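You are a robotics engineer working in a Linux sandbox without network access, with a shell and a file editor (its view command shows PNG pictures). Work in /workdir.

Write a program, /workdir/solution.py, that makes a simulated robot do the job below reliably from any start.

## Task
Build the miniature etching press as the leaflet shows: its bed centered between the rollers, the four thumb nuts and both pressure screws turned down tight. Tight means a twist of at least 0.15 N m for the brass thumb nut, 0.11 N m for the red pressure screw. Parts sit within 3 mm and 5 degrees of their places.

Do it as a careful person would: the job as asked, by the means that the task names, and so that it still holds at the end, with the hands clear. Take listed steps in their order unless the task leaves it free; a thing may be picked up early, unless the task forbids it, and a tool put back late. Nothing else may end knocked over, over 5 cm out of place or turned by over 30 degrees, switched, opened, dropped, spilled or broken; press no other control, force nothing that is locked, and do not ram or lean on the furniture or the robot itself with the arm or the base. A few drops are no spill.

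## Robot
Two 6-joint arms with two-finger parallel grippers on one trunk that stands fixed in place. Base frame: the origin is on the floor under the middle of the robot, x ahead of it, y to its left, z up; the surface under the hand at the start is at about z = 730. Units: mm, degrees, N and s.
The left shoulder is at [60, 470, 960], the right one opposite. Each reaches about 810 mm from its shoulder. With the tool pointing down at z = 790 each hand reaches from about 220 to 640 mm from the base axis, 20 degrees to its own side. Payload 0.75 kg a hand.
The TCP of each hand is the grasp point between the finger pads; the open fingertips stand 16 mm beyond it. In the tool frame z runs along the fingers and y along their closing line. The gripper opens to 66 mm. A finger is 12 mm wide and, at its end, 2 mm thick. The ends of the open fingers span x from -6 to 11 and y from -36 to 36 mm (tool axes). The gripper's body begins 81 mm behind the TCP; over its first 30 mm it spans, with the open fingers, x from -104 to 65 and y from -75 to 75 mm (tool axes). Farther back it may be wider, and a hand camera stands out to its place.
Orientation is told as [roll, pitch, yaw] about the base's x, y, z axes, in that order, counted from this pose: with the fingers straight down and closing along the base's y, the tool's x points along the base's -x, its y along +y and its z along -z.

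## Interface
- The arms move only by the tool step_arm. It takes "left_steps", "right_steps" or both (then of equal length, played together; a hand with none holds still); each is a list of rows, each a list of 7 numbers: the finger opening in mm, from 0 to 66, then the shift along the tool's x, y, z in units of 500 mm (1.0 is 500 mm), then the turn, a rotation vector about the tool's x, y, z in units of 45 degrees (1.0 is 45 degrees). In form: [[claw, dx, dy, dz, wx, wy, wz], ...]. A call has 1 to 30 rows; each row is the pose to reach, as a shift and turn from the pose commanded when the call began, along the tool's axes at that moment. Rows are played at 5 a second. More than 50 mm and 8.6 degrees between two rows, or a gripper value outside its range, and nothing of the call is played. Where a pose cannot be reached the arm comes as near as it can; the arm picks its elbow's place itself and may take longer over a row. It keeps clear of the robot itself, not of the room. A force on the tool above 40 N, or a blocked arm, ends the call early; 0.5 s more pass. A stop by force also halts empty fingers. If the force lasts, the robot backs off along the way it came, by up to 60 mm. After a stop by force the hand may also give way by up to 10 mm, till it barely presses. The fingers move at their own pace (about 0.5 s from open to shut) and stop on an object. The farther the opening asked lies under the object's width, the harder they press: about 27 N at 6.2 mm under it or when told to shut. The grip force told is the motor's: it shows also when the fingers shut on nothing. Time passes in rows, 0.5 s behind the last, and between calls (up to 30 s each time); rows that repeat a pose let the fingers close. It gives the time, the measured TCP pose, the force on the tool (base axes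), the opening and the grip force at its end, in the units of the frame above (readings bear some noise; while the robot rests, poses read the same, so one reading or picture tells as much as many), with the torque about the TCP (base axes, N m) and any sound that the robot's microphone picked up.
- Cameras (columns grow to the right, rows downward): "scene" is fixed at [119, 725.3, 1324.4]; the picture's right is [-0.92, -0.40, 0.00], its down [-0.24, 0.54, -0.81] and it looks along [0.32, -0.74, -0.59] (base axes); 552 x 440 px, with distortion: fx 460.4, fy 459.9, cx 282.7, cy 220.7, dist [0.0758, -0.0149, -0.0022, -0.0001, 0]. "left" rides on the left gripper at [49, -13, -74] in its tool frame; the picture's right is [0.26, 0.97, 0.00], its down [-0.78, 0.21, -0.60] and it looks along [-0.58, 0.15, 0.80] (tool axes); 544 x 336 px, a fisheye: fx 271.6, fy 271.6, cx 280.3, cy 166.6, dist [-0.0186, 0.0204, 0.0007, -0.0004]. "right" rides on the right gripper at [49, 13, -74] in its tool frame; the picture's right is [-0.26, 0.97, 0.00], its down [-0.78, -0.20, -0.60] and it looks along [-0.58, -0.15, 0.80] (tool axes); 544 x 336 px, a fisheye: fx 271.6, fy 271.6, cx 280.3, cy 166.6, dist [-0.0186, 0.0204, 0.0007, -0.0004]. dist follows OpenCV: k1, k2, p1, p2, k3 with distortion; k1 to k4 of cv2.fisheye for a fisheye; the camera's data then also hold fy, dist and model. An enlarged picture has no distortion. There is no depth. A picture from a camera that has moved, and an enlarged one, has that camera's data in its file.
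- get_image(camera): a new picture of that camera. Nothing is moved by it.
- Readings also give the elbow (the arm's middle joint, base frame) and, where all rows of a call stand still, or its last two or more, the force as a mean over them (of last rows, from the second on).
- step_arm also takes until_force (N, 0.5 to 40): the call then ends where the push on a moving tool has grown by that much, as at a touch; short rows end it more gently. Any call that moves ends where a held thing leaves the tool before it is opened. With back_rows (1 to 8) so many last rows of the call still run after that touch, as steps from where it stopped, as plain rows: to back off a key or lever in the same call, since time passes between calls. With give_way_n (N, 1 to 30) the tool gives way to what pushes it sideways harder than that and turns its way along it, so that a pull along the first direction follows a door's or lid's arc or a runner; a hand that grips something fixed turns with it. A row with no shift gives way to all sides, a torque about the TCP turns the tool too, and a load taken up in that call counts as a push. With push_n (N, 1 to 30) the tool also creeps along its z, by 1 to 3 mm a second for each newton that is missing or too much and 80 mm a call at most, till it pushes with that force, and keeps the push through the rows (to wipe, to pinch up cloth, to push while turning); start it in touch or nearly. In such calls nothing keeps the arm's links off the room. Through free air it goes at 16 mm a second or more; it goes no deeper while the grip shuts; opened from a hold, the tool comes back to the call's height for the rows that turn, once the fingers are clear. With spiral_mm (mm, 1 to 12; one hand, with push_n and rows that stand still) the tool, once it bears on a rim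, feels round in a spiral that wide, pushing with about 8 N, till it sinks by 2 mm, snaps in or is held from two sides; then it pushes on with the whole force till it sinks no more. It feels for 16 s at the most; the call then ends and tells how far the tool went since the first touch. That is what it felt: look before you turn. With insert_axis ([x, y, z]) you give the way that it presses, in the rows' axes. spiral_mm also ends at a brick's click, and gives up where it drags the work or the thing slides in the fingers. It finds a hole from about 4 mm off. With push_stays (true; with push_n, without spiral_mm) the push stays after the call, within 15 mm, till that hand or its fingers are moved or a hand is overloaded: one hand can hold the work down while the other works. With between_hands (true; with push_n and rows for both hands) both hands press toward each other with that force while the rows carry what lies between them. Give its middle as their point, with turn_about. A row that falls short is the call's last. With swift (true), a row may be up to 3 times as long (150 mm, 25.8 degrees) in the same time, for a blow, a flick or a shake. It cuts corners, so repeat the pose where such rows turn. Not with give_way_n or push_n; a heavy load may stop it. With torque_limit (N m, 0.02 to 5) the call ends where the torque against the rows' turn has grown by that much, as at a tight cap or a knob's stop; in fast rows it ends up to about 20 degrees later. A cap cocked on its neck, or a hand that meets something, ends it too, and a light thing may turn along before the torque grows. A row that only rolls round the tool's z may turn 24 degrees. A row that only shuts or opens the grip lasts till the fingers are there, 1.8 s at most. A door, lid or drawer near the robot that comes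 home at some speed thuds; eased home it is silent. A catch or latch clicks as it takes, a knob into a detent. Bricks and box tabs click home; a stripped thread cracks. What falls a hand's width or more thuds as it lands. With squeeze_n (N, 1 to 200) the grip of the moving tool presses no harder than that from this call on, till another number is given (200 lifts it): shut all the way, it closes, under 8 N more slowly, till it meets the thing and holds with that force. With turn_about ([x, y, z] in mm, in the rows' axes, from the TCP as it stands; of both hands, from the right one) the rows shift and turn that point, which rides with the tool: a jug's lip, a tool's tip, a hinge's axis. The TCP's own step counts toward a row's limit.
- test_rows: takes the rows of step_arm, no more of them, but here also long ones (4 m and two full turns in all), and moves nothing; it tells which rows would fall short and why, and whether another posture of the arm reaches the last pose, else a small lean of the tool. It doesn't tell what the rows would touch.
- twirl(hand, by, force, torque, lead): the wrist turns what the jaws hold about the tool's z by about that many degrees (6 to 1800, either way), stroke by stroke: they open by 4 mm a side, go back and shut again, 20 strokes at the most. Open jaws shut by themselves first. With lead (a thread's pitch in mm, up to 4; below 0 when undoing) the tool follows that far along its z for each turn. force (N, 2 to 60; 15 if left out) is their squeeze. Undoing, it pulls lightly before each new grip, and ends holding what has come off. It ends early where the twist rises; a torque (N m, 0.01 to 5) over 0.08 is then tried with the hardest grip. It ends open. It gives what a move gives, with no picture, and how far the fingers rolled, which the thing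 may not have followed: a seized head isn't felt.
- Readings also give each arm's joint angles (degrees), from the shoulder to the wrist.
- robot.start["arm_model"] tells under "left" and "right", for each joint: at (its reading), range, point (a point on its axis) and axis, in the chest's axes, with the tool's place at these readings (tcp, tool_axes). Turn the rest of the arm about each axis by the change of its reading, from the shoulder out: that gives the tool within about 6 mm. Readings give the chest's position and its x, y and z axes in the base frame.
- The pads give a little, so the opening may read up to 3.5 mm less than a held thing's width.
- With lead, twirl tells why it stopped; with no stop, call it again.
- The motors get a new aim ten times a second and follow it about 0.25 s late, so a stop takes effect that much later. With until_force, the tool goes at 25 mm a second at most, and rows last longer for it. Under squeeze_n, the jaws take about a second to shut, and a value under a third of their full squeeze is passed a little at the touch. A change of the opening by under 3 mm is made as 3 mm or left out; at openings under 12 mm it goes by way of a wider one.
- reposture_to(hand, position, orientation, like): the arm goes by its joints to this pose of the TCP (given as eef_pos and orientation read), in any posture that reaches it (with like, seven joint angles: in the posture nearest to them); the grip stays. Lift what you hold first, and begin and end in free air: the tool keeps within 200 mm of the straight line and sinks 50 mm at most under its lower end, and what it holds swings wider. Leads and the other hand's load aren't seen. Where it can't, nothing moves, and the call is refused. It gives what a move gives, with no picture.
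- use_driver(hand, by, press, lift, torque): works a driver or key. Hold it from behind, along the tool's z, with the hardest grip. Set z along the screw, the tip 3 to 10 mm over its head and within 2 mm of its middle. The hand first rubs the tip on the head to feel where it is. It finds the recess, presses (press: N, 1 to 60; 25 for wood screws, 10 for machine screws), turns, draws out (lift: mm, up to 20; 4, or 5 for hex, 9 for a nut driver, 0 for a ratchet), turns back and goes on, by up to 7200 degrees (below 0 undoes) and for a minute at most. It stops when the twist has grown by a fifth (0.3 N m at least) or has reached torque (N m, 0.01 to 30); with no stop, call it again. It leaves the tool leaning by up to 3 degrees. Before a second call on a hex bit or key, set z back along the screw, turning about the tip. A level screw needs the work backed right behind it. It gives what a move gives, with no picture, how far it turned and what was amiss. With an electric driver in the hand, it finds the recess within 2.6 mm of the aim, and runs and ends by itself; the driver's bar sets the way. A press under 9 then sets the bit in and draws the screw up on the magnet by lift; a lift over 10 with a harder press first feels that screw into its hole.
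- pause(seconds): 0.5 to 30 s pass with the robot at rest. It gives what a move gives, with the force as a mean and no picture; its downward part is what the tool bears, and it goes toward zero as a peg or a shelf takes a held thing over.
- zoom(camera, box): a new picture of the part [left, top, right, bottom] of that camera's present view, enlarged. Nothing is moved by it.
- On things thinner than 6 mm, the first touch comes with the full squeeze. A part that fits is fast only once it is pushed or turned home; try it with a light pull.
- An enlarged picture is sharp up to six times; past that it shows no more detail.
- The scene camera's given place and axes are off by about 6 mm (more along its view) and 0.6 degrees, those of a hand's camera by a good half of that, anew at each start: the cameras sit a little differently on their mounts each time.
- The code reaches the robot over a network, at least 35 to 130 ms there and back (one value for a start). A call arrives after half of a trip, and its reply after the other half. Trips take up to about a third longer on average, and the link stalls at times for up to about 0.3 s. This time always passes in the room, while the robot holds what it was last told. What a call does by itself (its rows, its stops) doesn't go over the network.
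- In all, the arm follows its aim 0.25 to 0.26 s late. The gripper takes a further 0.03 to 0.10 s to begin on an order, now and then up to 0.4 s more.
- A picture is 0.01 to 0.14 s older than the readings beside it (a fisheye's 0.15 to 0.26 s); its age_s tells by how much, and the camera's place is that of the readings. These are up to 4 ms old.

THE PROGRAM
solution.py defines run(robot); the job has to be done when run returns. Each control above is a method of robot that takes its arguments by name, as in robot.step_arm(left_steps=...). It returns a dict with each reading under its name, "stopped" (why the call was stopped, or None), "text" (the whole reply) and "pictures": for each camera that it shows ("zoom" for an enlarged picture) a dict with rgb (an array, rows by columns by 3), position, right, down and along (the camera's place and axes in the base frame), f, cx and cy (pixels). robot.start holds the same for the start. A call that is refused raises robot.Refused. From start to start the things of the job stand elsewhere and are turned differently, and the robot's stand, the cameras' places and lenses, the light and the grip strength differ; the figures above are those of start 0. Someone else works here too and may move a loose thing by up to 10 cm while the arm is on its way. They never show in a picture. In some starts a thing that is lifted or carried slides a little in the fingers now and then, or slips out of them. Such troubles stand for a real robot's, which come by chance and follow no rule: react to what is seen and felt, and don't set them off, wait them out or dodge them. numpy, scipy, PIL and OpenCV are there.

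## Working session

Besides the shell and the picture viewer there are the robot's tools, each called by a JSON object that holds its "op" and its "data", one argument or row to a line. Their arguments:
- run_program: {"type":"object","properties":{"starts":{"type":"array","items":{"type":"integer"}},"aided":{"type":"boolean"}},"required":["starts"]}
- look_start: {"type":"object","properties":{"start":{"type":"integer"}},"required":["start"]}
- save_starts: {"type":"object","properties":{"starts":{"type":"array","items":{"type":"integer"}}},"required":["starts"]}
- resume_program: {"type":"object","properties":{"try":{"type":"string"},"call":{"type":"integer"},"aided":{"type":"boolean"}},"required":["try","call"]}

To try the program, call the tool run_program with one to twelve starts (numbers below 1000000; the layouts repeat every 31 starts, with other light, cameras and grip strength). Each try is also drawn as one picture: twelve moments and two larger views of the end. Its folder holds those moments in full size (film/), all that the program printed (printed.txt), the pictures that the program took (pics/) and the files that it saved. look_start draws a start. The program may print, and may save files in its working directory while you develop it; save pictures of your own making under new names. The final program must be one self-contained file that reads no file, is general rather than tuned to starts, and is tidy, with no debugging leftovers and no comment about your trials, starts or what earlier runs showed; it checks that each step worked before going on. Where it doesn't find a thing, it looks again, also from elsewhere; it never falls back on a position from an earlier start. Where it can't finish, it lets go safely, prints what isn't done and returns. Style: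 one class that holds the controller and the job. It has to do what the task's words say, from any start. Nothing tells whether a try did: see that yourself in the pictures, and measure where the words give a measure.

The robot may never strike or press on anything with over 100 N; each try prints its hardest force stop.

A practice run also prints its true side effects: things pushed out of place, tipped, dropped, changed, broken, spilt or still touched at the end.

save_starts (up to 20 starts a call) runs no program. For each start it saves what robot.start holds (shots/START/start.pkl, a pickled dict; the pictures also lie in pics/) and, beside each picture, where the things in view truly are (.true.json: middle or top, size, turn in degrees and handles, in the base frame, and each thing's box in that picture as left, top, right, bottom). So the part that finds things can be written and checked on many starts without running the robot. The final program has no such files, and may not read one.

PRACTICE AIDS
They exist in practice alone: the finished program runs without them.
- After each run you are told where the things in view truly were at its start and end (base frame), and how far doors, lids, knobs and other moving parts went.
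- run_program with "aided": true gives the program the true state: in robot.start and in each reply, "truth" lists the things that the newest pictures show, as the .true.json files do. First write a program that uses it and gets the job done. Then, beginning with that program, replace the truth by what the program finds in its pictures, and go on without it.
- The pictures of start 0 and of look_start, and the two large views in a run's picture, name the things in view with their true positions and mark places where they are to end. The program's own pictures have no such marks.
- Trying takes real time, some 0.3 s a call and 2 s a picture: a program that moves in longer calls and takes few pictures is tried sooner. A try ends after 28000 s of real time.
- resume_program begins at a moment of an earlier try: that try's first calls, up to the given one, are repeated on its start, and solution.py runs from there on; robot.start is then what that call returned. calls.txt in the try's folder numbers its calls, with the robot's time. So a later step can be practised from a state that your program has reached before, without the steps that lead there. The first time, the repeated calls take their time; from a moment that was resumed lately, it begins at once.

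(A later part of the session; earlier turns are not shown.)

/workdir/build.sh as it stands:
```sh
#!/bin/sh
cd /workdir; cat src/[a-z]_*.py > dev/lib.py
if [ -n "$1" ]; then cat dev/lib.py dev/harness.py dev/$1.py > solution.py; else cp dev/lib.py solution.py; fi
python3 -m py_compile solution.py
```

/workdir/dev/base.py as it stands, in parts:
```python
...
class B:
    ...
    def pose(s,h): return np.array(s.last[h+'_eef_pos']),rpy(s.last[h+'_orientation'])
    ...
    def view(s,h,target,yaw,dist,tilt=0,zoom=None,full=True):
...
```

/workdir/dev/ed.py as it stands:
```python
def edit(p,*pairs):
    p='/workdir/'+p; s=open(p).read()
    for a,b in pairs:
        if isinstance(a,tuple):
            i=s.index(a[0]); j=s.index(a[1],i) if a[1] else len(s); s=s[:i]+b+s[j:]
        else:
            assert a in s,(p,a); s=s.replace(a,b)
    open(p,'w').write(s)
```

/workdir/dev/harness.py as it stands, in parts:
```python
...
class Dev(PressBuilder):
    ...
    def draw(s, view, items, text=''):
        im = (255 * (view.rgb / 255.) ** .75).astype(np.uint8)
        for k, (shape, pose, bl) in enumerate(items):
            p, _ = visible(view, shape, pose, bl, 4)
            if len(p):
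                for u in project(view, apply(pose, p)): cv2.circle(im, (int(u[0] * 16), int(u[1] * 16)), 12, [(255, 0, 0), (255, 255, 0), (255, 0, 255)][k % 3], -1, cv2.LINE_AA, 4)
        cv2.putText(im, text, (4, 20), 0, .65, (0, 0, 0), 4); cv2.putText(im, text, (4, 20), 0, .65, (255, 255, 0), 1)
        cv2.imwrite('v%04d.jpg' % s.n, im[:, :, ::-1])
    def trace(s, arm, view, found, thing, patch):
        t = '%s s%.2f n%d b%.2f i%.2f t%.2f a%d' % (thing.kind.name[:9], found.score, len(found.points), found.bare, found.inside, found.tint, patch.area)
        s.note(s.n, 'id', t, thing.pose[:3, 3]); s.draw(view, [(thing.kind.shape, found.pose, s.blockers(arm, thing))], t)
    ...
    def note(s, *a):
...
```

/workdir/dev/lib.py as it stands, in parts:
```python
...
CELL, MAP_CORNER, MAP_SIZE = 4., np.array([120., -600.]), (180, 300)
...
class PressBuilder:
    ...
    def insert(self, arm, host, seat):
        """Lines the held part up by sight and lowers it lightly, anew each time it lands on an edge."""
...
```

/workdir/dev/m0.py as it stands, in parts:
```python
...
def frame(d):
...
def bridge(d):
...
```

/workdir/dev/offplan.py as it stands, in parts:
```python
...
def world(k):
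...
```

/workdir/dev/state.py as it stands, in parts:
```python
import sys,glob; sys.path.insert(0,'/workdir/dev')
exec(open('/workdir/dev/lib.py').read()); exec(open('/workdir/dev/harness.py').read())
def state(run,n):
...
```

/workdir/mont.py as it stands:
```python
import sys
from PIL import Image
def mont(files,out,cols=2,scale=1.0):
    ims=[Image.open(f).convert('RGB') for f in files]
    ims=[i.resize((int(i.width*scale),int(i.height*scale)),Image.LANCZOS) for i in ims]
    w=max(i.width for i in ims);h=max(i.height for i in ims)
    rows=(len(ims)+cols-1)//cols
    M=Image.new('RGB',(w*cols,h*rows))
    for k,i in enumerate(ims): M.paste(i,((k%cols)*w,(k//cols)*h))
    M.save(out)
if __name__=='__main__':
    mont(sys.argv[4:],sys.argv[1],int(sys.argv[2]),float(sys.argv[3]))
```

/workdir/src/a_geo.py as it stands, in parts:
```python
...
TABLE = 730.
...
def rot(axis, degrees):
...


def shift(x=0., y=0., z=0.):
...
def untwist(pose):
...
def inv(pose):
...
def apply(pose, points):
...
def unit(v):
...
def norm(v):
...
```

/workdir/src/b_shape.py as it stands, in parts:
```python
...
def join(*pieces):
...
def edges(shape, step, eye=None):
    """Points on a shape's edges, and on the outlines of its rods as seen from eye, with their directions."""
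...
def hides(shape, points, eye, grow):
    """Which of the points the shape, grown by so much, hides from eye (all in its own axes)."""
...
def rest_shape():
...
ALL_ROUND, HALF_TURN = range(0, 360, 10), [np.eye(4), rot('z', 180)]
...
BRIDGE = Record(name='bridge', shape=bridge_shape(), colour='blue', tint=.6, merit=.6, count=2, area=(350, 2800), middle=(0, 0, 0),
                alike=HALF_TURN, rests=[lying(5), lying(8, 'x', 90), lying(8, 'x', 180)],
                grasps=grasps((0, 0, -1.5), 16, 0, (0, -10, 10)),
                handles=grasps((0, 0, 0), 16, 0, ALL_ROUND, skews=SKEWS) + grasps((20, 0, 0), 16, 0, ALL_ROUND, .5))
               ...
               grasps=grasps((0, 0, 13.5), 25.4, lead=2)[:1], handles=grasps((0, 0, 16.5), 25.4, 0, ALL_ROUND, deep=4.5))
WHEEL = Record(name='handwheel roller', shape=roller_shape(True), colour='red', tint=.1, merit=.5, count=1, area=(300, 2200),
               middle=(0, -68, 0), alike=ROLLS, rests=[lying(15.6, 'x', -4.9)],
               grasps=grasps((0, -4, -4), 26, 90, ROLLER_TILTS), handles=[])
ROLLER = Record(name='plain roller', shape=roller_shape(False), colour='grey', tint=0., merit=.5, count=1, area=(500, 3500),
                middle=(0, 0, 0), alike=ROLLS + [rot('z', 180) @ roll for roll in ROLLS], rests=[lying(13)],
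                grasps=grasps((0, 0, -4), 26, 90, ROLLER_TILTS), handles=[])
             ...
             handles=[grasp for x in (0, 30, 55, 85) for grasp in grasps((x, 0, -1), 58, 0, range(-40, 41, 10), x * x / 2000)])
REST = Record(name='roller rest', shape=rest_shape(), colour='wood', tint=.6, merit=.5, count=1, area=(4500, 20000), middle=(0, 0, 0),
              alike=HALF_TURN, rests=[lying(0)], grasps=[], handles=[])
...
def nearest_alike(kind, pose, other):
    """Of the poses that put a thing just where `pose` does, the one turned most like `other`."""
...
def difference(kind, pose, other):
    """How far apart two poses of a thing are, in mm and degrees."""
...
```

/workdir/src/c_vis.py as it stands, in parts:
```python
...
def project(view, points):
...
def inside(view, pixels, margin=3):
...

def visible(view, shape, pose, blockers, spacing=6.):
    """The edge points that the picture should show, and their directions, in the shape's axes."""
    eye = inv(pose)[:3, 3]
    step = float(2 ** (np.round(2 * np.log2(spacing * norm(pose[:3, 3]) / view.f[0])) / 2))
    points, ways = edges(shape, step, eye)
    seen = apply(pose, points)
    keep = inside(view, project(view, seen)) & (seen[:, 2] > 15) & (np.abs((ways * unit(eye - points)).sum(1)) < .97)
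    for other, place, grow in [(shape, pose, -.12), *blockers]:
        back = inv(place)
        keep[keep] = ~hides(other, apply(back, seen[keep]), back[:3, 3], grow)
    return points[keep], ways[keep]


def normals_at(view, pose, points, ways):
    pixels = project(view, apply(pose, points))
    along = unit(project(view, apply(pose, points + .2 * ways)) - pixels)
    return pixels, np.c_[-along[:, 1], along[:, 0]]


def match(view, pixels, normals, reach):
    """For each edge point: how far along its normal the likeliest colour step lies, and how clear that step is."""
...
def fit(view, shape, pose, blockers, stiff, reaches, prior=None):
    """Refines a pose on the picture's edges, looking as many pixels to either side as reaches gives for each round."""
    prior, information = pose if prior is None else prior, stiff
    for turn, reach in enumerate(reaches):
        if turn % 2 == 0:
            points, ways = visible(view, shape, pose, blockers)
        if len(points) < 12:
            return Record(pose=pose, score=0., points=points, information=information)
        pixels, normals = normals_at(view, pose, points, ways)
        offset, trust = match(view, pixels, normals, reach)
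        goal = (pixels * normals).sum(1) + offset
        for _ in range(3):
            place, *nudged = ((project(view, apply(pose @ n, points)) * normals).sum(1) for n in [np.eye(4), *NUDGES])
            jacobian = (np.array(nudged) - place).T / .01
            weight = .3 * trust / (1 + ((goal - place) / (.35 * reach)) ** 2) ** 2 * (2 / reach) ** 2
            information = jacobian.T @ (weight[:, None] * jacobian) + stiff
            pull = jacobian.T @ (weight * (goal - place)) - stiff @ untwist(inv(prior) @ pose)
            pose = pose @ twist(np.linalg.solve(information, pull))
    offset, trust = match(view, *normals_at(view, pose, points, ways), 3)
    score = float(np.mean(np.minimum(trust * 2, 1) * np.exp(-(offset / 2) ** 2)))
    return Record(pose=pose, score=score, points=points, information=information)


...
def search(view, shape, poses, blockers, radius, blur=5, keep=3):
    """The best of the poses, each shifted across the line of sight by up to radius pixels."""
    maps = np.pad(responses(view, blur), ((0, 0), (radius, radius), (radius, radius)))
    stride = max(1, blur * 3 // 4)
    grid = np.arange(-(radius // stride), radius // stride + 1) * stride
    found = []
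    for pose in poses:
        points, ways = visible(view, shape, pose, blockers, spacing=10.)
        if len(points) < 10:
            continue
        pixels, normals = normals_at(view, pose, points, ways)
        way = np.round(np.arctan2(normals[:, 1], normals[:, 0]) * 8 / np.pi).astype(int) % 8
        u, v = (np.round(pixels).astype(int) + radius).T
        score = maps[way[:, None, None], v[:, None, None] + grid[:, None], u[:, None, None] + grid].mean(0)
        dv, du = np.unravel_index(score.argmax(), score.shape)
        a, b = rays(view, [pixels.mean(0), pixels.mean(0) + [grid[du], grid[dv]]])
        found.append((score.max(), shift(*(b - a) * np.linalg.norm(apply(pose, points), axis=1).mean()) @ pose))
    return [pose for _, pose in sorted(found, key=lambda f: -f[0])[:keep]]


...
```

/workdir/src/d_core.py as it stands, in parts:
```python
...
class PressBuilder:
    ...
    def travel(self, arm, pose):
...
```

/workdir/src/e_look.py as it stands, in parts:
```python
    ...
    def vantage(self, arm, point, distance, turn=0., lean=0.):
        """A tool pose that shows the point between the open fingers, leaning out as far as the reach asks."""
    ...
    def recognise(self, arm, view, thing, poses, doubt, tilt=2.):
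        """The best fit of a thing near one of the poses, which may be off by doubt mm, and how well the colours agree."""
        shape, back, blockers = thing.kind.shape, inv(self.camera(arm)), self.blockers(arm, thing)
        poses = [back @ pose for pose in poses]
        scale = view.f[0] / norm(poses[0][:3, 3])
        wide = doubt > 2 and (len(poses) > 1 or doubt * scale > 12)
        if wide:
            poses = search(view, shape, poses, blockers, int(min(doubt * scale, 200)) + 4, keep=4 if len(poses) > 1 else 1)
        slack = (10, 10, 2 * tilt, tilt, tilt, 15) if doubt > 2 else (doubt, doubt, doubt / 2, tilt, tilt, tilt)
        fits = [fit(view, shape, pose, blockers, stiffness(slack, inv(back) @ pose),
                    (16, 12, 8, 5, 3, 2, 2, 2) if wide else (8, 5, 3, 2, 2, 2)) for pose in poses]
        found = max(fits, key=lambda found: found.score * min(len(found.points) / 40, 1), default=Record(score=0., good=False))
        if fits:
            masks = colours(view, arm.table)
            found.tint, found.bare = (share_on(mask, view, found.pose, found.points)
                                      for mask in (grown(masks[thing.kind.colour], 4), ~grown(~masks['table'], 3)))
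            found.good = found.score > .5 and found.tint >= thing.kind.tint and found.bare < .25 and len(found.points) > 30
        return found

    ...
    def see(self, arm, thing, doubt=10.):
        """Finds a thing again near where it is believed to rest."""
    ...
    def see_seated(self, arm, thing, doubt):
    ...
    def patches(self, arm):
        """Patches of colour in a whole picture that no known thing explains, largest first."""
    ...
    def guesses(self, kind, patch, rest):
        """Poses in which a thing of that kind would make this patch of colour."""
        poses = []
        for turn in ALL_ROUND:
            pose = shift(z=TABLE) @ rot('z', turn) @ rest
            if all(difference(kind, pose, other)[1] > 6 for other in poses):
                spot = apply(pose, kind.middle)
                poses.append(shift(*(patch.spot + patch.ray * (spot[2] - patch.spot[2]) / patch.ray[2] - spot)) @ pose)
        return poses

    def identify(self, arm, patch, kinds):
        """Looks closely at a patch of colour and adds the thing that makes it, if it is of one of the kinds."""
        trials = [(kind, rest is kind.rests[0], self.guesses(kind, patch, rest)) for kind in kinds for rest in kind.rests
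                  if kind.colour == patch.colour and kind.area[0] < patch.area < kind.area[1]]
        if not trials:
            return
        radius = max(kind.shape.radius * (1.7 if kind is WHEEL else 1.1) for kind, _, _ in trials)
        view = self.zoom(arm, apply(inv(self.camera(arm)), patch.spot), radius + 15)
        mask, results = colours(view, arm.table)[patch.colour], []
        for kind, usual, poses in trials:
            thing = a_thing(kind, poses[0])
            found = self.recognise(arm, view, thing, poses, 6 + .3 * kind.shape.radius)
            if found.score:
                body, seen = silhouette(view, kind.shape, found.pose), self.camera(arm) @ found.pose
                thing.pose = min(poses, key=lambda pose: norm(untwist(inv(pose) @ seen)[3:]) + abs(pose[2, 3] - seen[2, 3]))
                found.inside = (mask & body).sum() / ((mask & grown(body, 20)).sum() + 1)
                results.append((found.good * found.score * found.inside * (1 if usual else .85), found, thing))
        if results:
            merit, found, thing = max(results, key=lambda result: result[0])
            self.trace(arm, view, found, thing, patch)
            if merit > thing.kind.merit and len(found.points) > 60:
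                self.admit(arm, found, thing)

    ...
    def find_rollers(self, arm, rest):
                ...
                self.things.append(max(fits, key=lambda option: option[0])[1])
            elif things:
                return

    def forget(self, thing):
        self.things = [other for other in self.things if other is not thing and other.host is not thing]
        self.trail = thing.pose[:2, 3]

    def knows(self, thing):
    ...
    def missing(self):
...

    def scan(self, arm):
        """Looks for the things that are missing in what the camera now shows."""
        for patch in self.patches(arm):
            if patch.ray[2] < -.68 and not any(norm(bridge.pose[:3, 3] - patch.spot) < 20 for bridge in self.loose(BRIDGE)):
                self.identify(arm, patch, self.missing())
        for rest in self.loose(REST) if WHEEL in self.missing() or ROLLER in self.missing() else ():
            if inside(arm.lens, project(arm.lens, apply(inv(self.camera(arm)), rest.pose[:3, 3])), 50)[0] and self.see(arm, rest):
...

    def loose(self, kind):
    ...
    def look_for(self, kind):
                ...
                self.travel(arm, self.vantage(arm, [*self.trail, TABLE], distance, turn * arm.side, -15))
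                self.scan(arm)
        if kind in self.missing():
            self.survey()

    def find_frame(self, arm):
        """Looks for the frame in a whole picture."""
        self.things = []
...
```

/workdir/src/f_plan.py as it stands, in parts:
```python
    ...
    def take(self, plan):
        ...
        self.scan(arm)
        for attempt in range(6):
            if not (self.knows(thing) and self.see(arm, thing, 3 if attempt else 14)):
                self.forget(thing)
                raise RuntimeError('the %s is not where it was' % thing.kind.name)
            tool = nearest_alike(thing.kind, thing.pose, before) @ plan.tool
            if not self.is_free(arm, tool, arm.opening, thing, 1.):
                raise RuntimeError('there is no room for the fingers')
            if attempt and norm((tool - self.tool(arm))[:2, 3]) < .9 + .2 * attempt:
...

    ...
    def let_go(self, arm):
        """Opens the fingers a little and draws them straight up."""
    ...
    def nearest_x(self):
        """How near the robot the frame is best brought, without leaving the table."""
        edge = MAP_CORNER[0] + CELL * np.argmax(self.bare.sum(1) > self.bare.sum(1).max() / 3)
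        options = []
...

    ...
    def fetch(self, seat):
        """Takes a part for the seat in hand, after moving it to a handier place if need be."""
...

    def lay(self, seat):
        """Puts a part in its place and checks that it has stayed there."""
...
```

```bash
cd /workdir && cat > dev/chk.py <<'E'
import sys,glob,re; sys.path.insert(0,'/workdir/dev')
from offplan import *
np.set_printoptions(precision=1,suppress=True,linewidth=200)
for d in sorted(glob.glob(f'/workdir/runs/{sys.argv[1]}_*')):
    k=int(d.split('start')[1])%31; w=world(k); out=[]; txt=open(d+'/notes.txt').read().split('\n')
    for l in txt:
        m=re.match(r'THING (.*) \[(.*)\] (.*)',l)
        if m:
            p=np.array(m[2].split(),float); t=min((t for t in w.things if t.kind.name==m[1]),key=lambda t:norm(t.pose[:3,3]-p))
            e=p-t.pose[:3,3]; out.append('%s%s'%(m[1].split()[0][:3],np.round(e).astype(int) if norm(e)>6 else ''))
    print(d[-11:],' '.join(out),[l for l in txt if l.startswith('nearest')])
E
python3 dev/chk.py 025; grep -h " id " runs/025_*/notes.txt | cut -d' ' -f3- | cut -d'[' -f1 | sort | awk '{k=$1; if(k!=p) printf "\n%s: ",k; p=k; for(i=2;i<=NF;i++) if($i ~ /^[snbit][0-9]/) printf "%s ",$i; printf "| "}' | sed 's/b0.00 //g; s/0\././g'; echo; grep -h -E "SEEN|see " runs/025_*/notes.txt | grep -v frame | cut -c1-110 | head -50
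```

```text
/025_start1 fra bed bri low low upp bri upp thu thu thu rol[-12  -4   0] scr[-10  -7   0] thu[-8 -6  0] han[-12  -4   0] pre[-11  -2   0] pre[-11  -2   0] pla[-12  -5   0] ['nearest 314.0']
025_start14 fra bri[-3 -7  0] upp thu bed bri upp low rol thu thu han pla scr pre thu pre low ['nearest 284']
025_start16 fra[-3  7  0] upp[-5  8  0] thu bed[-5  9  0] bri bri[-10   9   0] low[-9  6  0] low rol[-5 10  0] thu[-1  7  0] thu[-3  6  0] han[-4  9  0] pla[-5 10  0] scr[ 4 11  0] pre[ 4 11  0] pre[ 2 10  0] thu[-4  8  0] upp[-9  8  0] ['nearest 330.0']
/025_start3 fra low upp low thu[-5 -4  0] scr[-226  604    0] bri bri[-5 -3  3] upp bed[-5 -6  0] thu[-2 -7  0] thu[-2 -7  0] pre[-5 -5  0] pre[-5 -4  0] thu rol[-7 -1  0] han[-7 -1  0] pla[-7 -1  0] ['nearest 334.0']
/025_start8 fra[ 4 -9  0] bed[ 8 -8  0] upp[ 8 -4  0] low[ 5 -4  0] thu bri bri[ 4 -5  0] rol[-8 -8  0] upp low[ 1 -7  0] thu[  2 -10   0] han[-9 -7  0] pla[-8 -9  0] scr[-6 -6  0] pre[-7 -4  0] pre[-6 -4  0] thu thu[-3 -6  0] ['nearest 312.0']
/025_start9 fra[ 7 -4  0] bed[ 8 -2  0] bri[ 8 -1  0] low[ 8 -4  0] thu[ 7 -2  0] bri[ 8 -4  0] low[ 9 -3  0] upp[ 7 -2  0] upp[ 8 -3  0] pre[ 8 -6  0] pla[-430  200  -12] thu[ 8 -4  0] thu[ 6 -3  0] scr[10 47  0] thu pre rol[ 0 -7  0] han[ 0 -6  0] ['nearest 342.0']

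bed: s.85 n273 i1.00 t1.00 | s.90 n273 i1.00 t1.00 | s.92 n273 i1.00 t1.00 | s.93 n119 i.99 t1.00 | s.95 n142 i1.00 t1.00 | s.97 n117 i1.00 t1.00 | 
bridge: s.22 n147 b.53 i1.00 t.46 | s.37 n80 b.61 i1.00 t.39 | s.62 n333 b.03 i1.00 t.85 | s.70 n62 i1.00 t.97 | s.80 n98 i.95 t.93 | s.83 n240 b.02 i.99 t.95 | s.84 n319 i.99 t.88 | s.84 n68 i.98 t.87 | s.87 n341 i.99 t.90 | s.88 n337 i.99 t.90 | s.89 n341 i1.00 t.90 | s.90 n341 i.98 t.89 | s.90 n341 i.99 t.89 | s.91 n340 i.99 t.89 | 
handwheel: s.61 n141 i.92 t.38 | s.65 n61 i1.00 t.43 | s.66 n128 i.95 t.32 | s.67 n119 i.99 t.49 | 
lower: s.67 n35 b.11 i.87 t.89 | s.79 n404 i.99 t1.00 | s.80 n373 i.98 t1.00 | s.80 n405 i.99 t1.00 | s.81 n254 i.99 t.95 | s.81 n611 i.99 t1.00 | s.82 n167 i.99 t1.00 | s.82 n406 i.99 t.98 | s.82 n406 i.99 t1.00 | s.83 n300 i.98 t1.00 | s.83 n618 i.98 t1.00 | s.84 n404 i.99 t1.00 | s.87 n165 i.99 t1.00 | 
plain: s.37 n150 i.76 t.80 | s.39 n124 i.83 t.77 | s.42 n137 i.85 t.53 | s.42 n167 i.76 t.56 | s.42 n25 b.20 i.01 t.00 | s.46 n154 i.82 t.56 | s.46 n96 b.01 i.78 t.74 | s.50 n67 i.87 t.79 | s.56 n50 b.22 i.72 t.78 | s.59 n68 i.90 t.81 | s.64 n35 i.98 t.20 | s.68 n87 i.96 t.93 | s.72 n70 i.96 t.99 | s.74 n93 i1.00 t.42 | s.77 n81 i.99 t.28 | s.89 n52 i1.00 t.50 | 
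pressure: s.66 n155 i.97 t1.00 | s.67 n212 i.96 t1.00 | s.69 n136 i.97 t.99 | s.71 n65 i.94 t.89 | s.72 n132 i.96 t1.00 | s.72 n66 i.99 t.85 | s.73 n63 i.99 t.90 | s.74 n230 i.98 t.94 | s.75 n171 i.98 t.89 | s.76 n55 i.99 t1.00 | s.78 n161 i.94 t.96 | s.78 n167 i.98 t.93 | s.79 n42 i.93 t.69 | s.80 n172 i.98 t.88 | s.85 n52 i1.00 t1.00 | s.86 n51 i.99 t1.00 | 
roller: s.13 n332 b.83 i.83 t.02 | s.16 n622 b.50 i.96 t.45 | s.17 n366 i.92 t.79 | s.22 n537 b.49 i.79 t.18 | s.30 n132 b.42 i.70 t.32 | s.37 n572 b.09 i.97 t.67 | s.37 n651 b.09 i.95 t.72 | s.54 n642 i.99 t.94 | s.62 n365 b.07 i1.00 t.84 | s.62 n621 i.99 t.88 | s.63 n675 b.03 i1.00 t.84 | s.74 n158 i.99 t.92 | s.78 n179 i.99 t.95 | 
screw: s.23 n188 b.05 i.87 t.63 | s.26 n160 b.27 i.85 t.71 | s.35 n75 i.72 t.96 | s.38 n167 b.38 i.90 t.41 | s.39 n174 i.83 t.78 | s.44 n240 b.02 i.89 t.50 | s.65 n167 b.01 i.89 t.70 | s.77 n259 i1.00 t.87 | s.77 n259 b.01 i1.00 t.87 | s.78 n259 i1.00 t.84 | s.80 n259 i1.00 t.84 | s.89 n222 i.98 t.91 | 
thumb: s.57 n148 i.90 t1.00 | s.60 n149 i.90 t1.00 | s.61 n71 b.21 i.71 t.73 | s.63 n153 i.90 t1.00 | s.63 n193 i.92 t1.00 | s.64 n104 i.91 t1.00 | s.64 n78 i.92 t1.00 | s.65 n148 i.91 t1.00 | s.67 n148 i.93 t1.00 | s.67 n33 i.93 t1.00 | s.68 n209 i.92 t1.00 | s.69 n104 i.93 t1.00 | s.69 n149 i.91 t1.00 | s.69 n153 i.90 t1.00 | s.70 n129 i.93 t1.00 | s.70 n209 i.94 t1.00 | s.70 n80 i.91 t1.00 | s.71 n115 i.92 t1.00 | s.71 n210 i.94 t1.00 | s.72 n104 i.92 t1.00 | s.72 n149 i.92 t1.00 | s.76 n209 i.94 t1.00 | s.77 n209 i.95 t1.00 | s.77 n56 i.92 t1.00 | s.78 n193 i.95 t1.00 | s.79 n116 i.93 t1.00 | s.79 n209 i.95 t1.00 | s.84 n47 i.93 t1.00 | s.84 n48 i.92 t1.00 | s.86 n48 i.93 t1.00 | 
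upper: s.08 n56 b.93 i.00 t.00 | s.10 n59 i.00 t.00 | s.21 n47 b.70 i.00 t.00 | s.21 n59 b.68 i.00 t.00 | s.22 n59 b.66 i.00 t.00 | s.22 n59 b.68 i.00 t.00 | s.27 n144 b.18 i.60 t.85 | s.27 n153 b.07 i.65 t.92 | s.36 n70 b.07 i.00 t.00 | s.42 n190 i.49 t.83 | s.56 n235 i.71 t.76 | s.66 n158 i.62 t.77 | s.71 n203 i.70 t.71 | s.72 n62 i1.00 t.81 | s.80 n349 b.13 i1.00 t.61 | s.81 n225 b.18 i.99 t.77 | s.82 n243 b.02 i.99 t.58 | s.83 n239 i1.00 t.95 | s.83 n245 b.15 i.99 t.53 | s.83 n464 b.03 i.99 t.54 | s.83 n476 b.11 i.98 t.59 | s.84 n249 b.06 i.99 t.80 | s.84 n93 b.02 i.85 t.88 | s.86 n331 i1.00 t.68 | s.88 n242 b.07 i.98 t.67 | s.89 n267 i.99 t.87 | 
89 see roller rest s0.62 n673 t0.80 b0.09 [ 0.52 -1.58  3.54 -0.03 -0.86 -0.11]
90 see handwheel roller s0.62 n199 t0.37 b0.00 [-1.35  0.18 -0.32 -0.26  0.    0.24]
90 NOT SEEN handwheel roller s0.38 n186 t0.00 b0.40 [ 1.36 -0.18 -0.33  0.2   0.    0.23]
90 NOT SEEN handwheel roller s0.20 n200 t0.00 b0.63 [-0.82 -0.39 -0.21  0.05  0.   -0.04]
90 NOT SEEN handwheel roller s0.21 n184 t0.00 b0.60 [ 0.74  0.14 -0.22 -0.02 -0.    0.  ]
90 NOT SEEN plain roller s0.36 n116 t0.33 b0.34 [-0.74 -0.19 -0.23  0.04 -0.   -0.02]
90 NOT SEEN plain roller s0.37 n113 t0.29 b0.32 [ 0.76  0.21 -0.23 -0.05 -0.   -0.03]
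96 see roller rest s0.67 n516 t0.93 b0.01 [ 0.36  4.37 -2.5   1.97  1.83  0.15]
97 see plain roller s0.75 n47 t0.68 b0.00 [-0.65 -0.26 -0.06 -0.   -0.   -0.06]
97 see plain roller s0.77 n48 t0.69 b0.00 [ 0.65  0.27 -0.06  0.01 -0.   -0.07]
77 see roller rest s0.59 n654 t0.82 b0.03 [-2.16 -1.62  3.72 -1.14 -0.01 -0.32]
78 see handwheel roller s0.73 n203 t0.41 b0.00 [-0.26  0.03  0.01  0.02 -0.   -0.14]
78 NOT SEEN handwheel roller s0.53 n183 t0.02 b0.25 [ 0.2   0.17 -0.05 -0.11  0.   -0.02]
78 NOT SEEN handwheel roller s0.50 n202 t0.00 b0.44 [-0.63  0.32 -0.32  0.14  0.   -0.05]
78 NOT SEEN handwheel roller s0.58 n181 t0.00 b0.33 [ 0.66 -0.78 -0.3  -0.06 -0.   -0.14]
78 see plain roller s0.87 n120 t0.54 b0.02 [-0.62  0.59 -0.33  0.09  0.   -0.13]
78 see plain roller s0.89 n118 t0.55 b0.03 [ 0.61 -0.66 -0.34 -0.08 -0.   -0.14]
77 see roller rest s0.61 n642 t0.86 b0.00 [ 0.02  1.74  1.84 -0.62  0.33  0.78]
78 see handwheel roller s0.70 n188 t0.41 b0.00 [-0.16  0.5  -0.13 -0.18  0.   -0.01]
78 NOT SEEN handwheel roller s0.54 n188 t0.05 b0.14 [ 0.08  0.18 -0.18 -0.03  0.    0.15]
78 NOT SEEN handwheel roller s0.48 n199 t0.00 b0.41 [-0.86  0.44 -0.35 -0.02  0.   -0.06]
78 NOT SEEN handwheel roller s0.53 n189 t0.00 b0.29 [ 0.82 -0.76 -0.39 -0.    0.   -0.04]
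78 see plain roller s0.83 n119 t0.52 b0.00 [-0.82  0.52 -0.4   0.02  0.   -0.02]
78 see plain roller s0.83 n119 t0.52 b0.00 [ 0.8  -0.62 -0.42 -0.04  0.   -0.  ]
96 see roller rest s0.63 n662 t0.94 b0.00 [ 0.95  0.23 -1.75  0.52 -0.11  0.99]
97 see handwheel roller s0.65 n208 t0.37 b0.00 [ 0.37 -0.44 -0.17  0.15  0.   -0.07]
97 NOT SEEN handwheel roller s0.53 n190 t0.02 b0.25 [-0.33  0.91  0.07  0.1   0.   -0.02]
97 NOT SEEN handwheel roller s0.47 n201 t0.00 b0.43 [-0.05 -1.2  -0.03  0.03  0.    0.04]
97 NOT SEEN handwheel roller s0.56 n182 t0.00 b0.27 [ 0.07  0.71 -0.02  0.06  0.   -0.02]
97 see plain roller s0.84 n119 t0.53 b0.00 [-0.05 -1.16 -0.04  0.02  0.    0.03]
97 see plain roller s0.83 n120 t0.55 b0.00 [ 0.06  1.21 -0.03 -0.05  0.    0.04]
74 see roller rest s0.64 n634 t0.85 b0.00 [-1.82 -7.09  7.76 -0.51  1.21 -1.03]
75 see handwheel roller s0.75 n185 t0.36 b0.00 [ 0.42 -0.49  0.01 -0.31  0.    0.08]
75 NOT SEEN handwheel roller s0.57 n192 t0.04 b0.17 [-0.45 -0.16 -0.02  0.24  0.    0.22]
75 NOT SEEN handwheel roller s0.45 n203 t0.00 b0.43 [-0.67 -0.23 -0.26 -0.15  0.    0.17]
75 NOT SEEN handwheel roller s0.50 n189 t0.00 b0.36 [ 0.54 -0.69 -0.35  0.2   0.    0.17]
75 see plain roller s0.76 n121 t0.55 b0.06 [-0.62 -0.1  -0.29 -0.14  0.    0.17]
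75 see plain roller s0.78 n121 t0.55 b0.03 [ 0.57 -0.07 -0.33  0.18  0.    0.14]
117 see roller rest s0.61 n404 t0.78 b0.06 [ 0.07  0.16  0.29 -0.81 -0.46 -0.02]
118 NOT SEEN handwheel roller s0.47 n195 t0.00 b0.40 [-0.31  0.6  -0.23 -0.09  0.   -0.14]
118 NOT SEEN handwheel roller s0.56 n185 t0.00 b0.23 [ 0.33 -0.37 -0.29 -0.04 -0.   -0.19]
118 NOT SEEN handwheel roller s0.46 n72 t0.10 b0.31 [ 0.17 -0.15  0.02 -0.02  0.   -0.14]
118 see handwheel roller s0.64 n88 t0.52 b0.00 [-0.15  0.59  0.05 -0.04  0.   -0.18]
```

```bash
cd /workdir/runs && grep -E " id (screw|plain|handw)" 025_start3/notes.txt 025_start9/notes.txt | cut -c1-120; grep -E " id upper.* s0\.(5|6|71|72)" 025_*/notes.txt | cut -c1-120;  grep -E " id roller" 025_*/notes.txt | cut -c1-120
```

```text
025_start3/notes.txt:56 id screw blo s0.65 n167 b0.01 i0.89 t0.70 a2273 [268.78 168.87 730.  ]
025_start3/notes.txt:73 id plain rol s0.39 n124 b0.00 i0.83 t0.77 a1684 [245.04 -61.2  743.  ]
025_start3/notes.txt:81 id plain rol s0.46 n154 b0.00 i0.82 t0.56 a2537 [ 670.65 -316.21  743.  ]
025_start3/notes.txt:82 id plain rol s0.42 n167 b0.00 i0.76 t0.56 a2262 [ 596.55 -322.89  743.  ]
025_start3/notes.txt:86 id handwheel s0.61 n141 b0.00 i0.92 t0.38 a706 [ 592.71 -323.49  745.6 ]
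025_start3/notes.txt:95 id plain rol s0.46 n96 b0.01 i0.78 t0.74 a1779 [ 659.39 -317.91  743.  ]
025_start9/notes.txt:72 id plain rol s0.59 n68 b0.00 i0.90 t0.81 a618 [221.95 -10.91 743.  ]
025_start9/notes.txt:78 id screw blo s0.89 n222 b0.00 i0.98 t0.91 a3762 [ 497.98 -231.01  730.  ]
025_start9/notes.txt:80 id handwheel s0.66 n128 b0.00 i0.95 t0.32 a541 [ 585.06 -194.14  745.6 ]
025_start14/notes.txt:53 id upper bea s0.72 n62 b0.00 i1.00 t0.81 a617 [236.94  10.22 741.  ]
025_start16/notes.txt:44 id upper bea s0.71 n203 b0.00 i0.70 t0.71 a469 [214.59  14.28 741.  ]
025_start3/notes.txt:52 id upper bea s0.56 n235 b0.00 i0.71 t0.76 a447 [192.71 -14.69 741.  ]
025_start9/notes.txt:47 id upper bea s0.66 n158 b0.00 i0.62 t0.77 a641 [221.16  23.83 741.  ]
025_start1/notes.txt:44 id roller re s0.22 n537 b0.49 i0.79 t0.18 a7586 [533.92 214.12 730.  ]
025_start1/notes.txt:80 id roller re s0.63 n675 b0.03 i1.00 t0.84 a10000 [ 599.58 -163.69  730.  ]
025_start14/notes.txt:63 id roller re s0.78 n179 b0.00 i0.99 t0.95 a11036 [454.29 -94.84 730.  ]
025_start16/notes.txt:73 id roller re s0.62 n621 b0.00 i0.99 t0.88 a11460 [ 518.49 -170.08  730.  ]
025_start3/notes.txt:79 id roller re s0.37 n572 b0.09 i0.97 t0.67 a10066 [ 605.92 -317.7   730.  ]
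025_start3/notes.txt:80 id roller re s0.17 n366 b0.00 i0.92 t0.79 a6861 [ 234.23 -530.09  730.  ]
025_start3/notes.txt:94 id roller re s0.54 n642 b0.00 i0.99 t0.94 a8408 [ 606.43 -309.72  730.  ]
025_start8/notes.txt:44 id roller re s0.16 n622 b0.50 i0.96 t0.45 a9676 [470.86 237.16 730.  ]
025_start8/notes.txt:64 id roller re s0.74 n158 b0.00 i0.99 t0.92 a11894 [ 548.48 -118.75  730.  ]
025_start9/notes.txt:44 id roller re s0.13 n332 b0.83 i0.83 t0.02 a7123 [510.96 180.   730.  ]
025_start9/notes.txt:88 id roller re s0.37 n651 b0.09 i0.95 t0.72 a5318 [ 634.6  -194.37  730.  ]
025_start9/notes.txt:109 id roller re s0.30 n132 b0.42 i0.70 t0.32 a9237 [501.65 170.77 730.  ]
025_start9/notes.txt:116 id roller re s0.62 n365 b0.07 i1.00 t0.84 a6310 [ 632.04 -202.39  730.  ]
```

```bash
cd /workdir/runs && python3 ../mont.py ../pics/a.png 4 0.66 025_start3/v0056.jpg 025_start9/v0072.jpg 025_start16/v0044.jpg 025_start9/v0047.jpg 025_start3/v0079.jpg 025_start9/v0088.jpg 025_start3/v0094.jpg 025_start1/v0089.jpg 025_start1/v0044.jpg 025_start9/v0044.jpg 025_start3/v0080.jpg 025_start1/v0090.jpg && echo ok
```

```text
ok
```

View /workdir/pics/a.png

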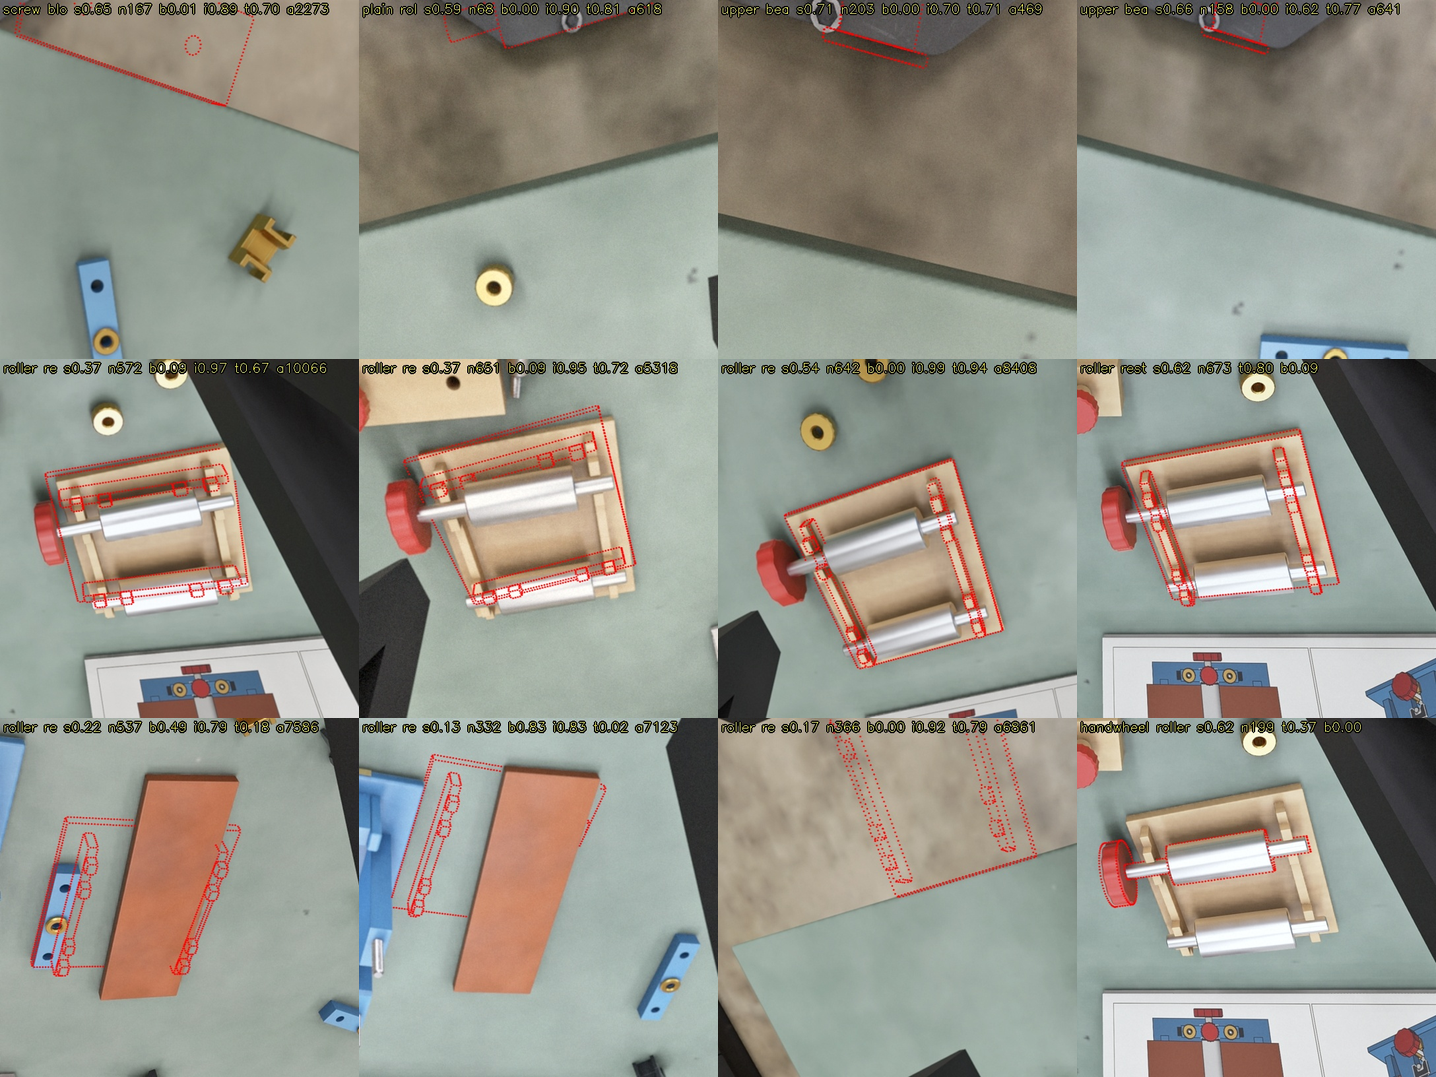

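```bash
cd /workdir && python3 - <<'E'
exec(open('dev/ed.py').read())
edit('src/c_vis.py',
(("def visible(","def normals_at("),'''def visible(view, shape, pose, blockers, spacing=6.):
    """The edge points that the picture should show, their directions, and what share they are of the unhindered view."""
    eye = inv(pose)[:3, 3]
    step = float(2 ** (np.round(2 * np.log2(spacing * norm(pose[:3, 3]) / view.f[0])) / 2))
    points, ways = edges(shape, step, eye)
    facing = (np.abs((ways * unit(eye - points)).sum(1)) < .97) & ~hides(shape, points, eye, -.12)
    seen = apply(pose, points)
    keep = facing & inside(view, project(view, seen)) & (seen[:, 2] > 15)
    for other, place, grow in blockers:
        back = inv(place)
        keep[keep] = ~hides(other, apply(back, seen[keep]), back[:3, 3], grow)
    return points[keep], ways[keep], keep.sum() / (facing.sum() + 1)


'''),
("points, ways = visible(view, shape, pose, blockers)","points, ways, whole = visible(view, shape, pose, blockers)"),
("points, ways = visible(view, shape, pose, blockers, spacing=10.)","points, ways, _ = visible(view, shape, pose, blockers, spacing=10.)"),
("points=points, information","points=points, whole=whole, information"))
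edit('src/e_look.py',
("keep=4 if len(poses) > 1 else 1)","keep=min(len(poses), 5))"),
("found.good = found.score > .5 and found.tint","found.good = found.score > thing.kind.merit - .05 and found.tint"),
("if merit > thing.kind.merit and len(found.points) > 60:","if merit > thing.kind.merit and found.whole > .7 and len(found.points) > 40:"),
('''        for turn in ALL_ROUND:
            pose = shift(z=TABLE) @ rot('z', turn) @ rest
            if all(difference(kind, pose, other)[1] > 6 for other in poses):''','''        for turn in range(0, 360, 10 if kind.shape.radius < 60 else 5):
            pose = shift(z=TABLE) @ rot('z', turn) @ rest
            if all(difference(kind, pose, other)[1] > 3 for other in poses[:1] + poses[-1:]) or not poses:'''),
('''            if all(difference(kind, pose, other)[1] > 3 for other in poses[:1] + poses[-1:]) or not poses:
                spot = apply(pose, kind.middle)
                poses.append(shift(*(patch.spot + patch.ray * (spot[2] - patch.spot[2]) / patch.ray[2] - spot)) @ pose)
''','''            if poses and difference(kind, pose, poses[0])[1] < 2:
                break
            spot = apply(pose, kind.middle)
            poses.append(shift(*(patch.spot + patch.ray * (spot[2] - patch.spot[2]) / patch.ray[2] - spot)) @ pose)
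'''),
('''        for patch in self.patches(arm):
            if patch.ray[2] < -.68 and not any(norm(bridge.pose[:3, 3] - patch.spot) < 20 for bridge in self.loose(BRIDGE)):
                self.identify(arm, patch, self.missing())
''','''        patches, outline = self.patches(arm), self.table_outline()
        for patch in patches:
            if (patch.ray[2] < -.68 and cv2.pointPolygonTest(outline, patch.spot[:2].tolist(), True) > 4
                    and not any(norm(bridge.pose[:3, 3] - patch.spot) < 20 for bridge in self.loose(BRIDGE))):
                self.identify(arm, patch, [kind for kind in self.missing() if kind not in (WHEEL, ROLLER) or self.trail is not None])
'''),
("    def scan(",'''    def table_outline(self):
        """The corners of as much of the table's top as has been seen."""
        bare = cv2.morphologyEx(self.bare.astype(np.uint8), cv2.MORPH_CLOSE, np.ones((3, 3), np.uint8))
        cells = np.argwhere(cv2.morphologyEx(bare, cv2.MORPH_OPEN, np.ones((7, 7), np.uint8)))
        return cv2.convexHull((MAP_CORNER + CELL * (cells + .5)).astype(np.float32))

    def scan('''))
edit('src/b_shape.py',("shape=rest_shape(), colour='wood', tint=.6, merit=.5,","shape=rest_shape(), colour='wood', tint=.75, merit=.45,"),
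("tint=.1, merit=.5","tint=.15, merit=.55"),("tint=0., merit=.5","tint=0., merit=.6"))
edit('src/f_plan.py',
("edge = MAP_CORNER[0] + CELL * np.argmax(self.bare.sum(1) > self.bare.sum(1).max() / 3)","edge = MAP_CORNER[0] + CELL * np.argmax(self.bare.sum(1) > self.bare.sum(1).max() / 3)"),
('''        self.scan(arm)
        for attempt in range(6):
            if not (self.knows(thing) and self.see(arm, thing, 3 if attempt else 14)):
                self.forget(thing)
                raise RuntimeError('the %s is not where it was' % thing.kind.name)
''','''        for attempt in range(6):
            if not self.see(arm, thing, 3 if attempt else 18):
                self.forget(thing)
                raise RuntimeError('the %s is not where it was' % thing.kind.name)
            if not attempt:
                self.scan(arm)
'''))
edit('dev/harness.py',("p, _ = visible(","p, _, _ = visible("),("t%.2f a%d'","t%.2f w%.2f'"),("found.tint, patch.area)","found.tint, found.whole)"))
E
grep -n "trail" src/*.py
```

```text
src/d_core.py:28:        self.things, self.frame, self.middle, self.trail = [], None, None, None
src/e_look.py:245:        self.trail = thing.pose[:2, 3]
src/e_look.py:265:                self.identify(arm, patch, [kind for kind in self.missing() if kind not in (WHEEL, ROLLER) or self.trail is not None])
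src/e_look.py:275:        arm = self.left if self.trail[1] > 0 else self.right
src/e_look.py:278:                self.travel(arm, self.vantage(arm, [*self.trail, TABLE], distance, turn * arm.side, -15))
```

```bash
cd /workdir && python3 - <<'E'
exec(open('dev/ed.py').read())
edit('src/d_core.py',("self.things, self.frame, self.middle, self.trail = [], None, None, None","self.things, self.frame, self.middle, self.last_places = [], None, None, {}"))
edit('src/e_look.py',
('''        self.things = [other for other in self.things if other is not thing and other.host is not thing]
        self.trail = thing.pose[:2, 3]
''','''        gone = [other for other in self.things if other is thing or other.host is thing]
        self.last_places.update({other.kind.name: other.pose[:2, 3] for other in gone})
        self.things = [other for other in self.things if all(other is not one for one in gone)]
'''),
("or self.trail is not None])","or kind.name in self.last_places])"),
('''            elif things:
                return
''','''            elif things:
                self.last_places.setdefault(kind.name, rest.pose[:2, 3])
                return
'''),
('''        arm = self.left if self.trail[1] > 0 else self.right
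''','''        place = self.last_places.get(kind.name, self.middle)
        arm = self.left if place[1] > 0 else self.right
'''),("[*self.trail, TABLE]","[*place, TABLE]"))
edit('src/f_plan.py',
(("    def lay(",None),'''    def is_seated(self, arm, thing, seat):
        """Looks at a part in the frame, from other sides too if need be, and tells whether it is in its place."""
        for turn in None, -60, 30, -20:
            if turn is not None:
                self.travel(arm, self.vantage(arm, thing.pose[:3, 3], 230, turn * arm.side))
            thing.seat = nearest_alike(seat.kind, seat.pose, thing.seat)
            if self.see(arm, self.frame, 3 if turn is None else 10) and self.see_seated(arm, thing, 2.):
                off, turned = difference(seat.kind, thing.seat, seat.pose)
                self.note('seated', seat.kind.name, off, turned, untwist(inv(nearest_alike(seat.kind, seat.pose, thing.seat)) @ thing.seat))
                if off < 2.2 and turned < 3:
                    return True
        if not self.see_seated(arm, thing, 15):
            self.forget(thing)
        return False

    def lay(self, seat):
        """Puts a part in its place and checks that it has stayed there."""
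        arm = self.fetch(seat)
        thing = arm.held
        self.insert(arm, self.frame, seat)
        self.let_go(arm)
        thing.host, thing.seat = self.frame, inv(self.frame.pose) @ thing.pose
        thing.done = self.is_seated(arm, thing, seat)
        if not thing.done:
            raise RuntimeError("the %s isn't down in its place" % seat.kind.name)

'''))
E
./build.sh x11
```

```text
(no output)
```

{"op": "run_program", "data": {
  "starts": [5]
}}

```text
start 5: the program ran to its end; ended at 424 s after 364 calls; force stops 0; side effects: none; picture: runs/026_start5/film.png
truly, at the start (base frame, mm): handwheel roller middle [513.0, -127.0, 755.0], turned -85.0 degrees; miniature press bed middle [485.0, 263.0, 734.0], turned -87.0 degrees; plain steel roller middle [580.0, -111.0, 755.0], turned -85.0 degrees; brass lower bearing middle [320.0, 248.0, 739.0], turned -75.0 degrees; black upper bearing middle [315.0, 191.0, 741.0], turned 168.0 degrees; press bridge middle [462.0, 406.0, 736.0], turned -91.0 degrees; brass lower bearing middle [716.0, 293.0, 739.0], turned -24.0 degrees; black upper bearing middle [268.0, 264.0, 741.0], turned 30.0 degrees; press bridge middle [573.0, 346.0, 736.0], turned 120.0 degrees; brass thumb nut middle [363.0, -53.0, 737.0], turned -129.0 degrees; brass thumb nut middle [283.0, -79.0, 737.0], turned -77.0 degrees; red pressure screw middle [434.0, -236.0, 758.0], turned -99.0 degrees; brass thumb nut middle [324.0, -166.0, 737.0], turned -5.0 degrees; brass thumb nut middle [366.0, -112.0, 737.0], turned -97.0 degrees; red pressure screw middle [426.0, -288.0, 758.0], turned -99.0 degrees; screw block middle [430.0, -262.0, 741.0], turned -99.0 degrees
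truly, at the end (base frame, mm): handwheel roller middle [513.0, -127.0, 755.0], turned -85.0 degrees; miniature press bed middle [485.0, 263.0, 734.0], turned -87.0 degrees; plain steel roller middle [580.0, -111.0, 755.0], turned -85.0 degrees; brass lower bearing middle [318.0, 1.0, 757.0], turned -87.0 degrees; black upper bearing middle [315.0, 191.0, 741.0], turned 168.0 degrees; press bridge middle [462.0, 406.0, 736.0], turned -91.0 degrees; brass lower bearing middle [312.0, 85.0, 757.0], turned -84.0 degrees; black upper bearing middle [268.0, 264.0, 741.0], turned 30.0 degrees; press bridge middle [573.0, 346.0, 736.0], turned 120.0 degrees; brass thumb nut middle [363.0, -53.0, 737.0], turned -129.0 degrees; brass thumb nut middle [283.0, -79.0, 737.0], turned -77.0 degrees; red pressure screw middle [434.0, -236.0, 758.0], turned -99.0 degrees; brass thumb nut middle [324.0, -166.0, 737.0], turned -5.0 degrees; brass thumb nut middle [366.0, -112.0, 737.0], turned -97.0 degrees; red pressure screw middle [426.0, -288.0, 758.0], turned -99.0 degrees; roller rest middle [545.0, -112.0, 743.0], turned -85.0 degrees
missing ['handwheel roller', 'plain roller', 'roller rest']
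once more: the handwheel roller is not where it was
once more: the handwheel roller is not where it was
gave up the handwheel roller is not where it was
```

```bash
cd /workdir && cut -c1-150 runs/026_start5/notes.txt | grep -E "roller|seated|MARK" | grep -v "absorb" | tail -52
```

```text
43 id roller re s0.24 n560 b0.37 i0.91 t0.61 w0.90 [478.7  267.18 730.  ]
64 id roller re s0.78 n111 b0.00 i0.99 t0.87 w0.58 [ 536.57 -112.36  730.  ]
94 id roller re s0.20 n201 b0.70 i0.82 t0.22 w0.40 [480.19 265.97 730.  ]
132 id roller re s0.22 n492 b0.29 i0.83 t0.64 w0.79 [482.78 262.75 730.  ]
146 ==== MARK surveyed t 144.2
198 ==== MARK station t 220.8
seated lower bearing 0.5763945236269974 1.2283987825805993 [ 0.15 -0.53  0.17 -1.05  0.01  0.64]
231 ==== MARK lower bearing t 264.6
seated lower bearing 0.1889962417954154 0.5335691343536937 [-0.18 -0.05  0.01  0.09 -0.12  0.51]
305 ==== MARK lower bearing t 367.8
313 id roller re s0.64 n439 b0.00 i1.00 t0.88 w0.69 [551.57 -98.08 730.  ]
329 id roller re s0.77 n166 b0.00 i0.99 t0.94 w0.86 [540.05 -99.85 730.  ]
330 see roller rest s0.78 n166 t0.94 b0.00 [ 0.06 -1.61 -1.66 -0.4  -0.19  0.01]
331 see handwheel roller s0.61 n60 t0.37 b0.00 [ 0.16  0.44 -0.12 -0.01 -0.   -0.02]
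331 NOT SEEN handwheel roller s0.50 n52 t0.17 b0.08 [-0.31  0.24  0.07  0.03  0.    0.03]
331 NOT SEEN handwheel roller s0.42 n50 t0.00 b0.42 [-0.25  0.55 -0.16  0.    0.   -0.03]
331 NOT SEEN handwheel roller s0.66 n32 t0.00 b0.06 [ 0.26 -0.56 -0.18 -0.03  0.   -0.03]
331 see plain roller s0.77 n31 t0.42 b0.00 [-0.24  0.64 -0.19  0.02  0.   -0.02]
331 NOT SEEN plain roller s0.77 n30 t0.47 b0.00 [ 0.24 -0.58 -0.18 -0.03  0.   -0.04]
345 -- take right handwheel roller [ 507.49 -110.12  755.  ] cost 0.5 tilt 10 t 406.1
348 see roller rest s0.68 n268 t0.91 b0.06 [ 1.59 -6.13  1.37  1.53 -0.28 -0.07]
349 NOT SEEN handwheel roller s0.74 n105 t0.00 b0.01 [ 0.51  0.23 -0.03 -0.03  0.   -0.03]
359 see roller rest s0.65 n386 t0.88 b0.00 [-0.16  0.12 -3.63 -1.7   0.96 -0.36]
360 see handwheel roller s0.80 n165 t0.45 b0.00 [ 0.59 -1.3   0.13 -0.04 -0.    0.17]
360 NOT SEEN handwheel roller s0.62 n126 t0.00 b0.24 [-0.59  1.39  0.12  0.04  0.    0.15]
360 -- take right handwheel roller [ 510.9  -114.72  755.  ] cost 0.5 tilt 10 t 419.1
363 see roller rest s0.68 n273 t0.76 b0.08 [ 0.15 -1.15  3.76  0.64  0.03  0.13]
364 NOT SEEN handwheel roller s0.73 n112 t0.00 b0.02 [ 0.47  0.08 -0.06 -0.02  0.   -0.02]
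```

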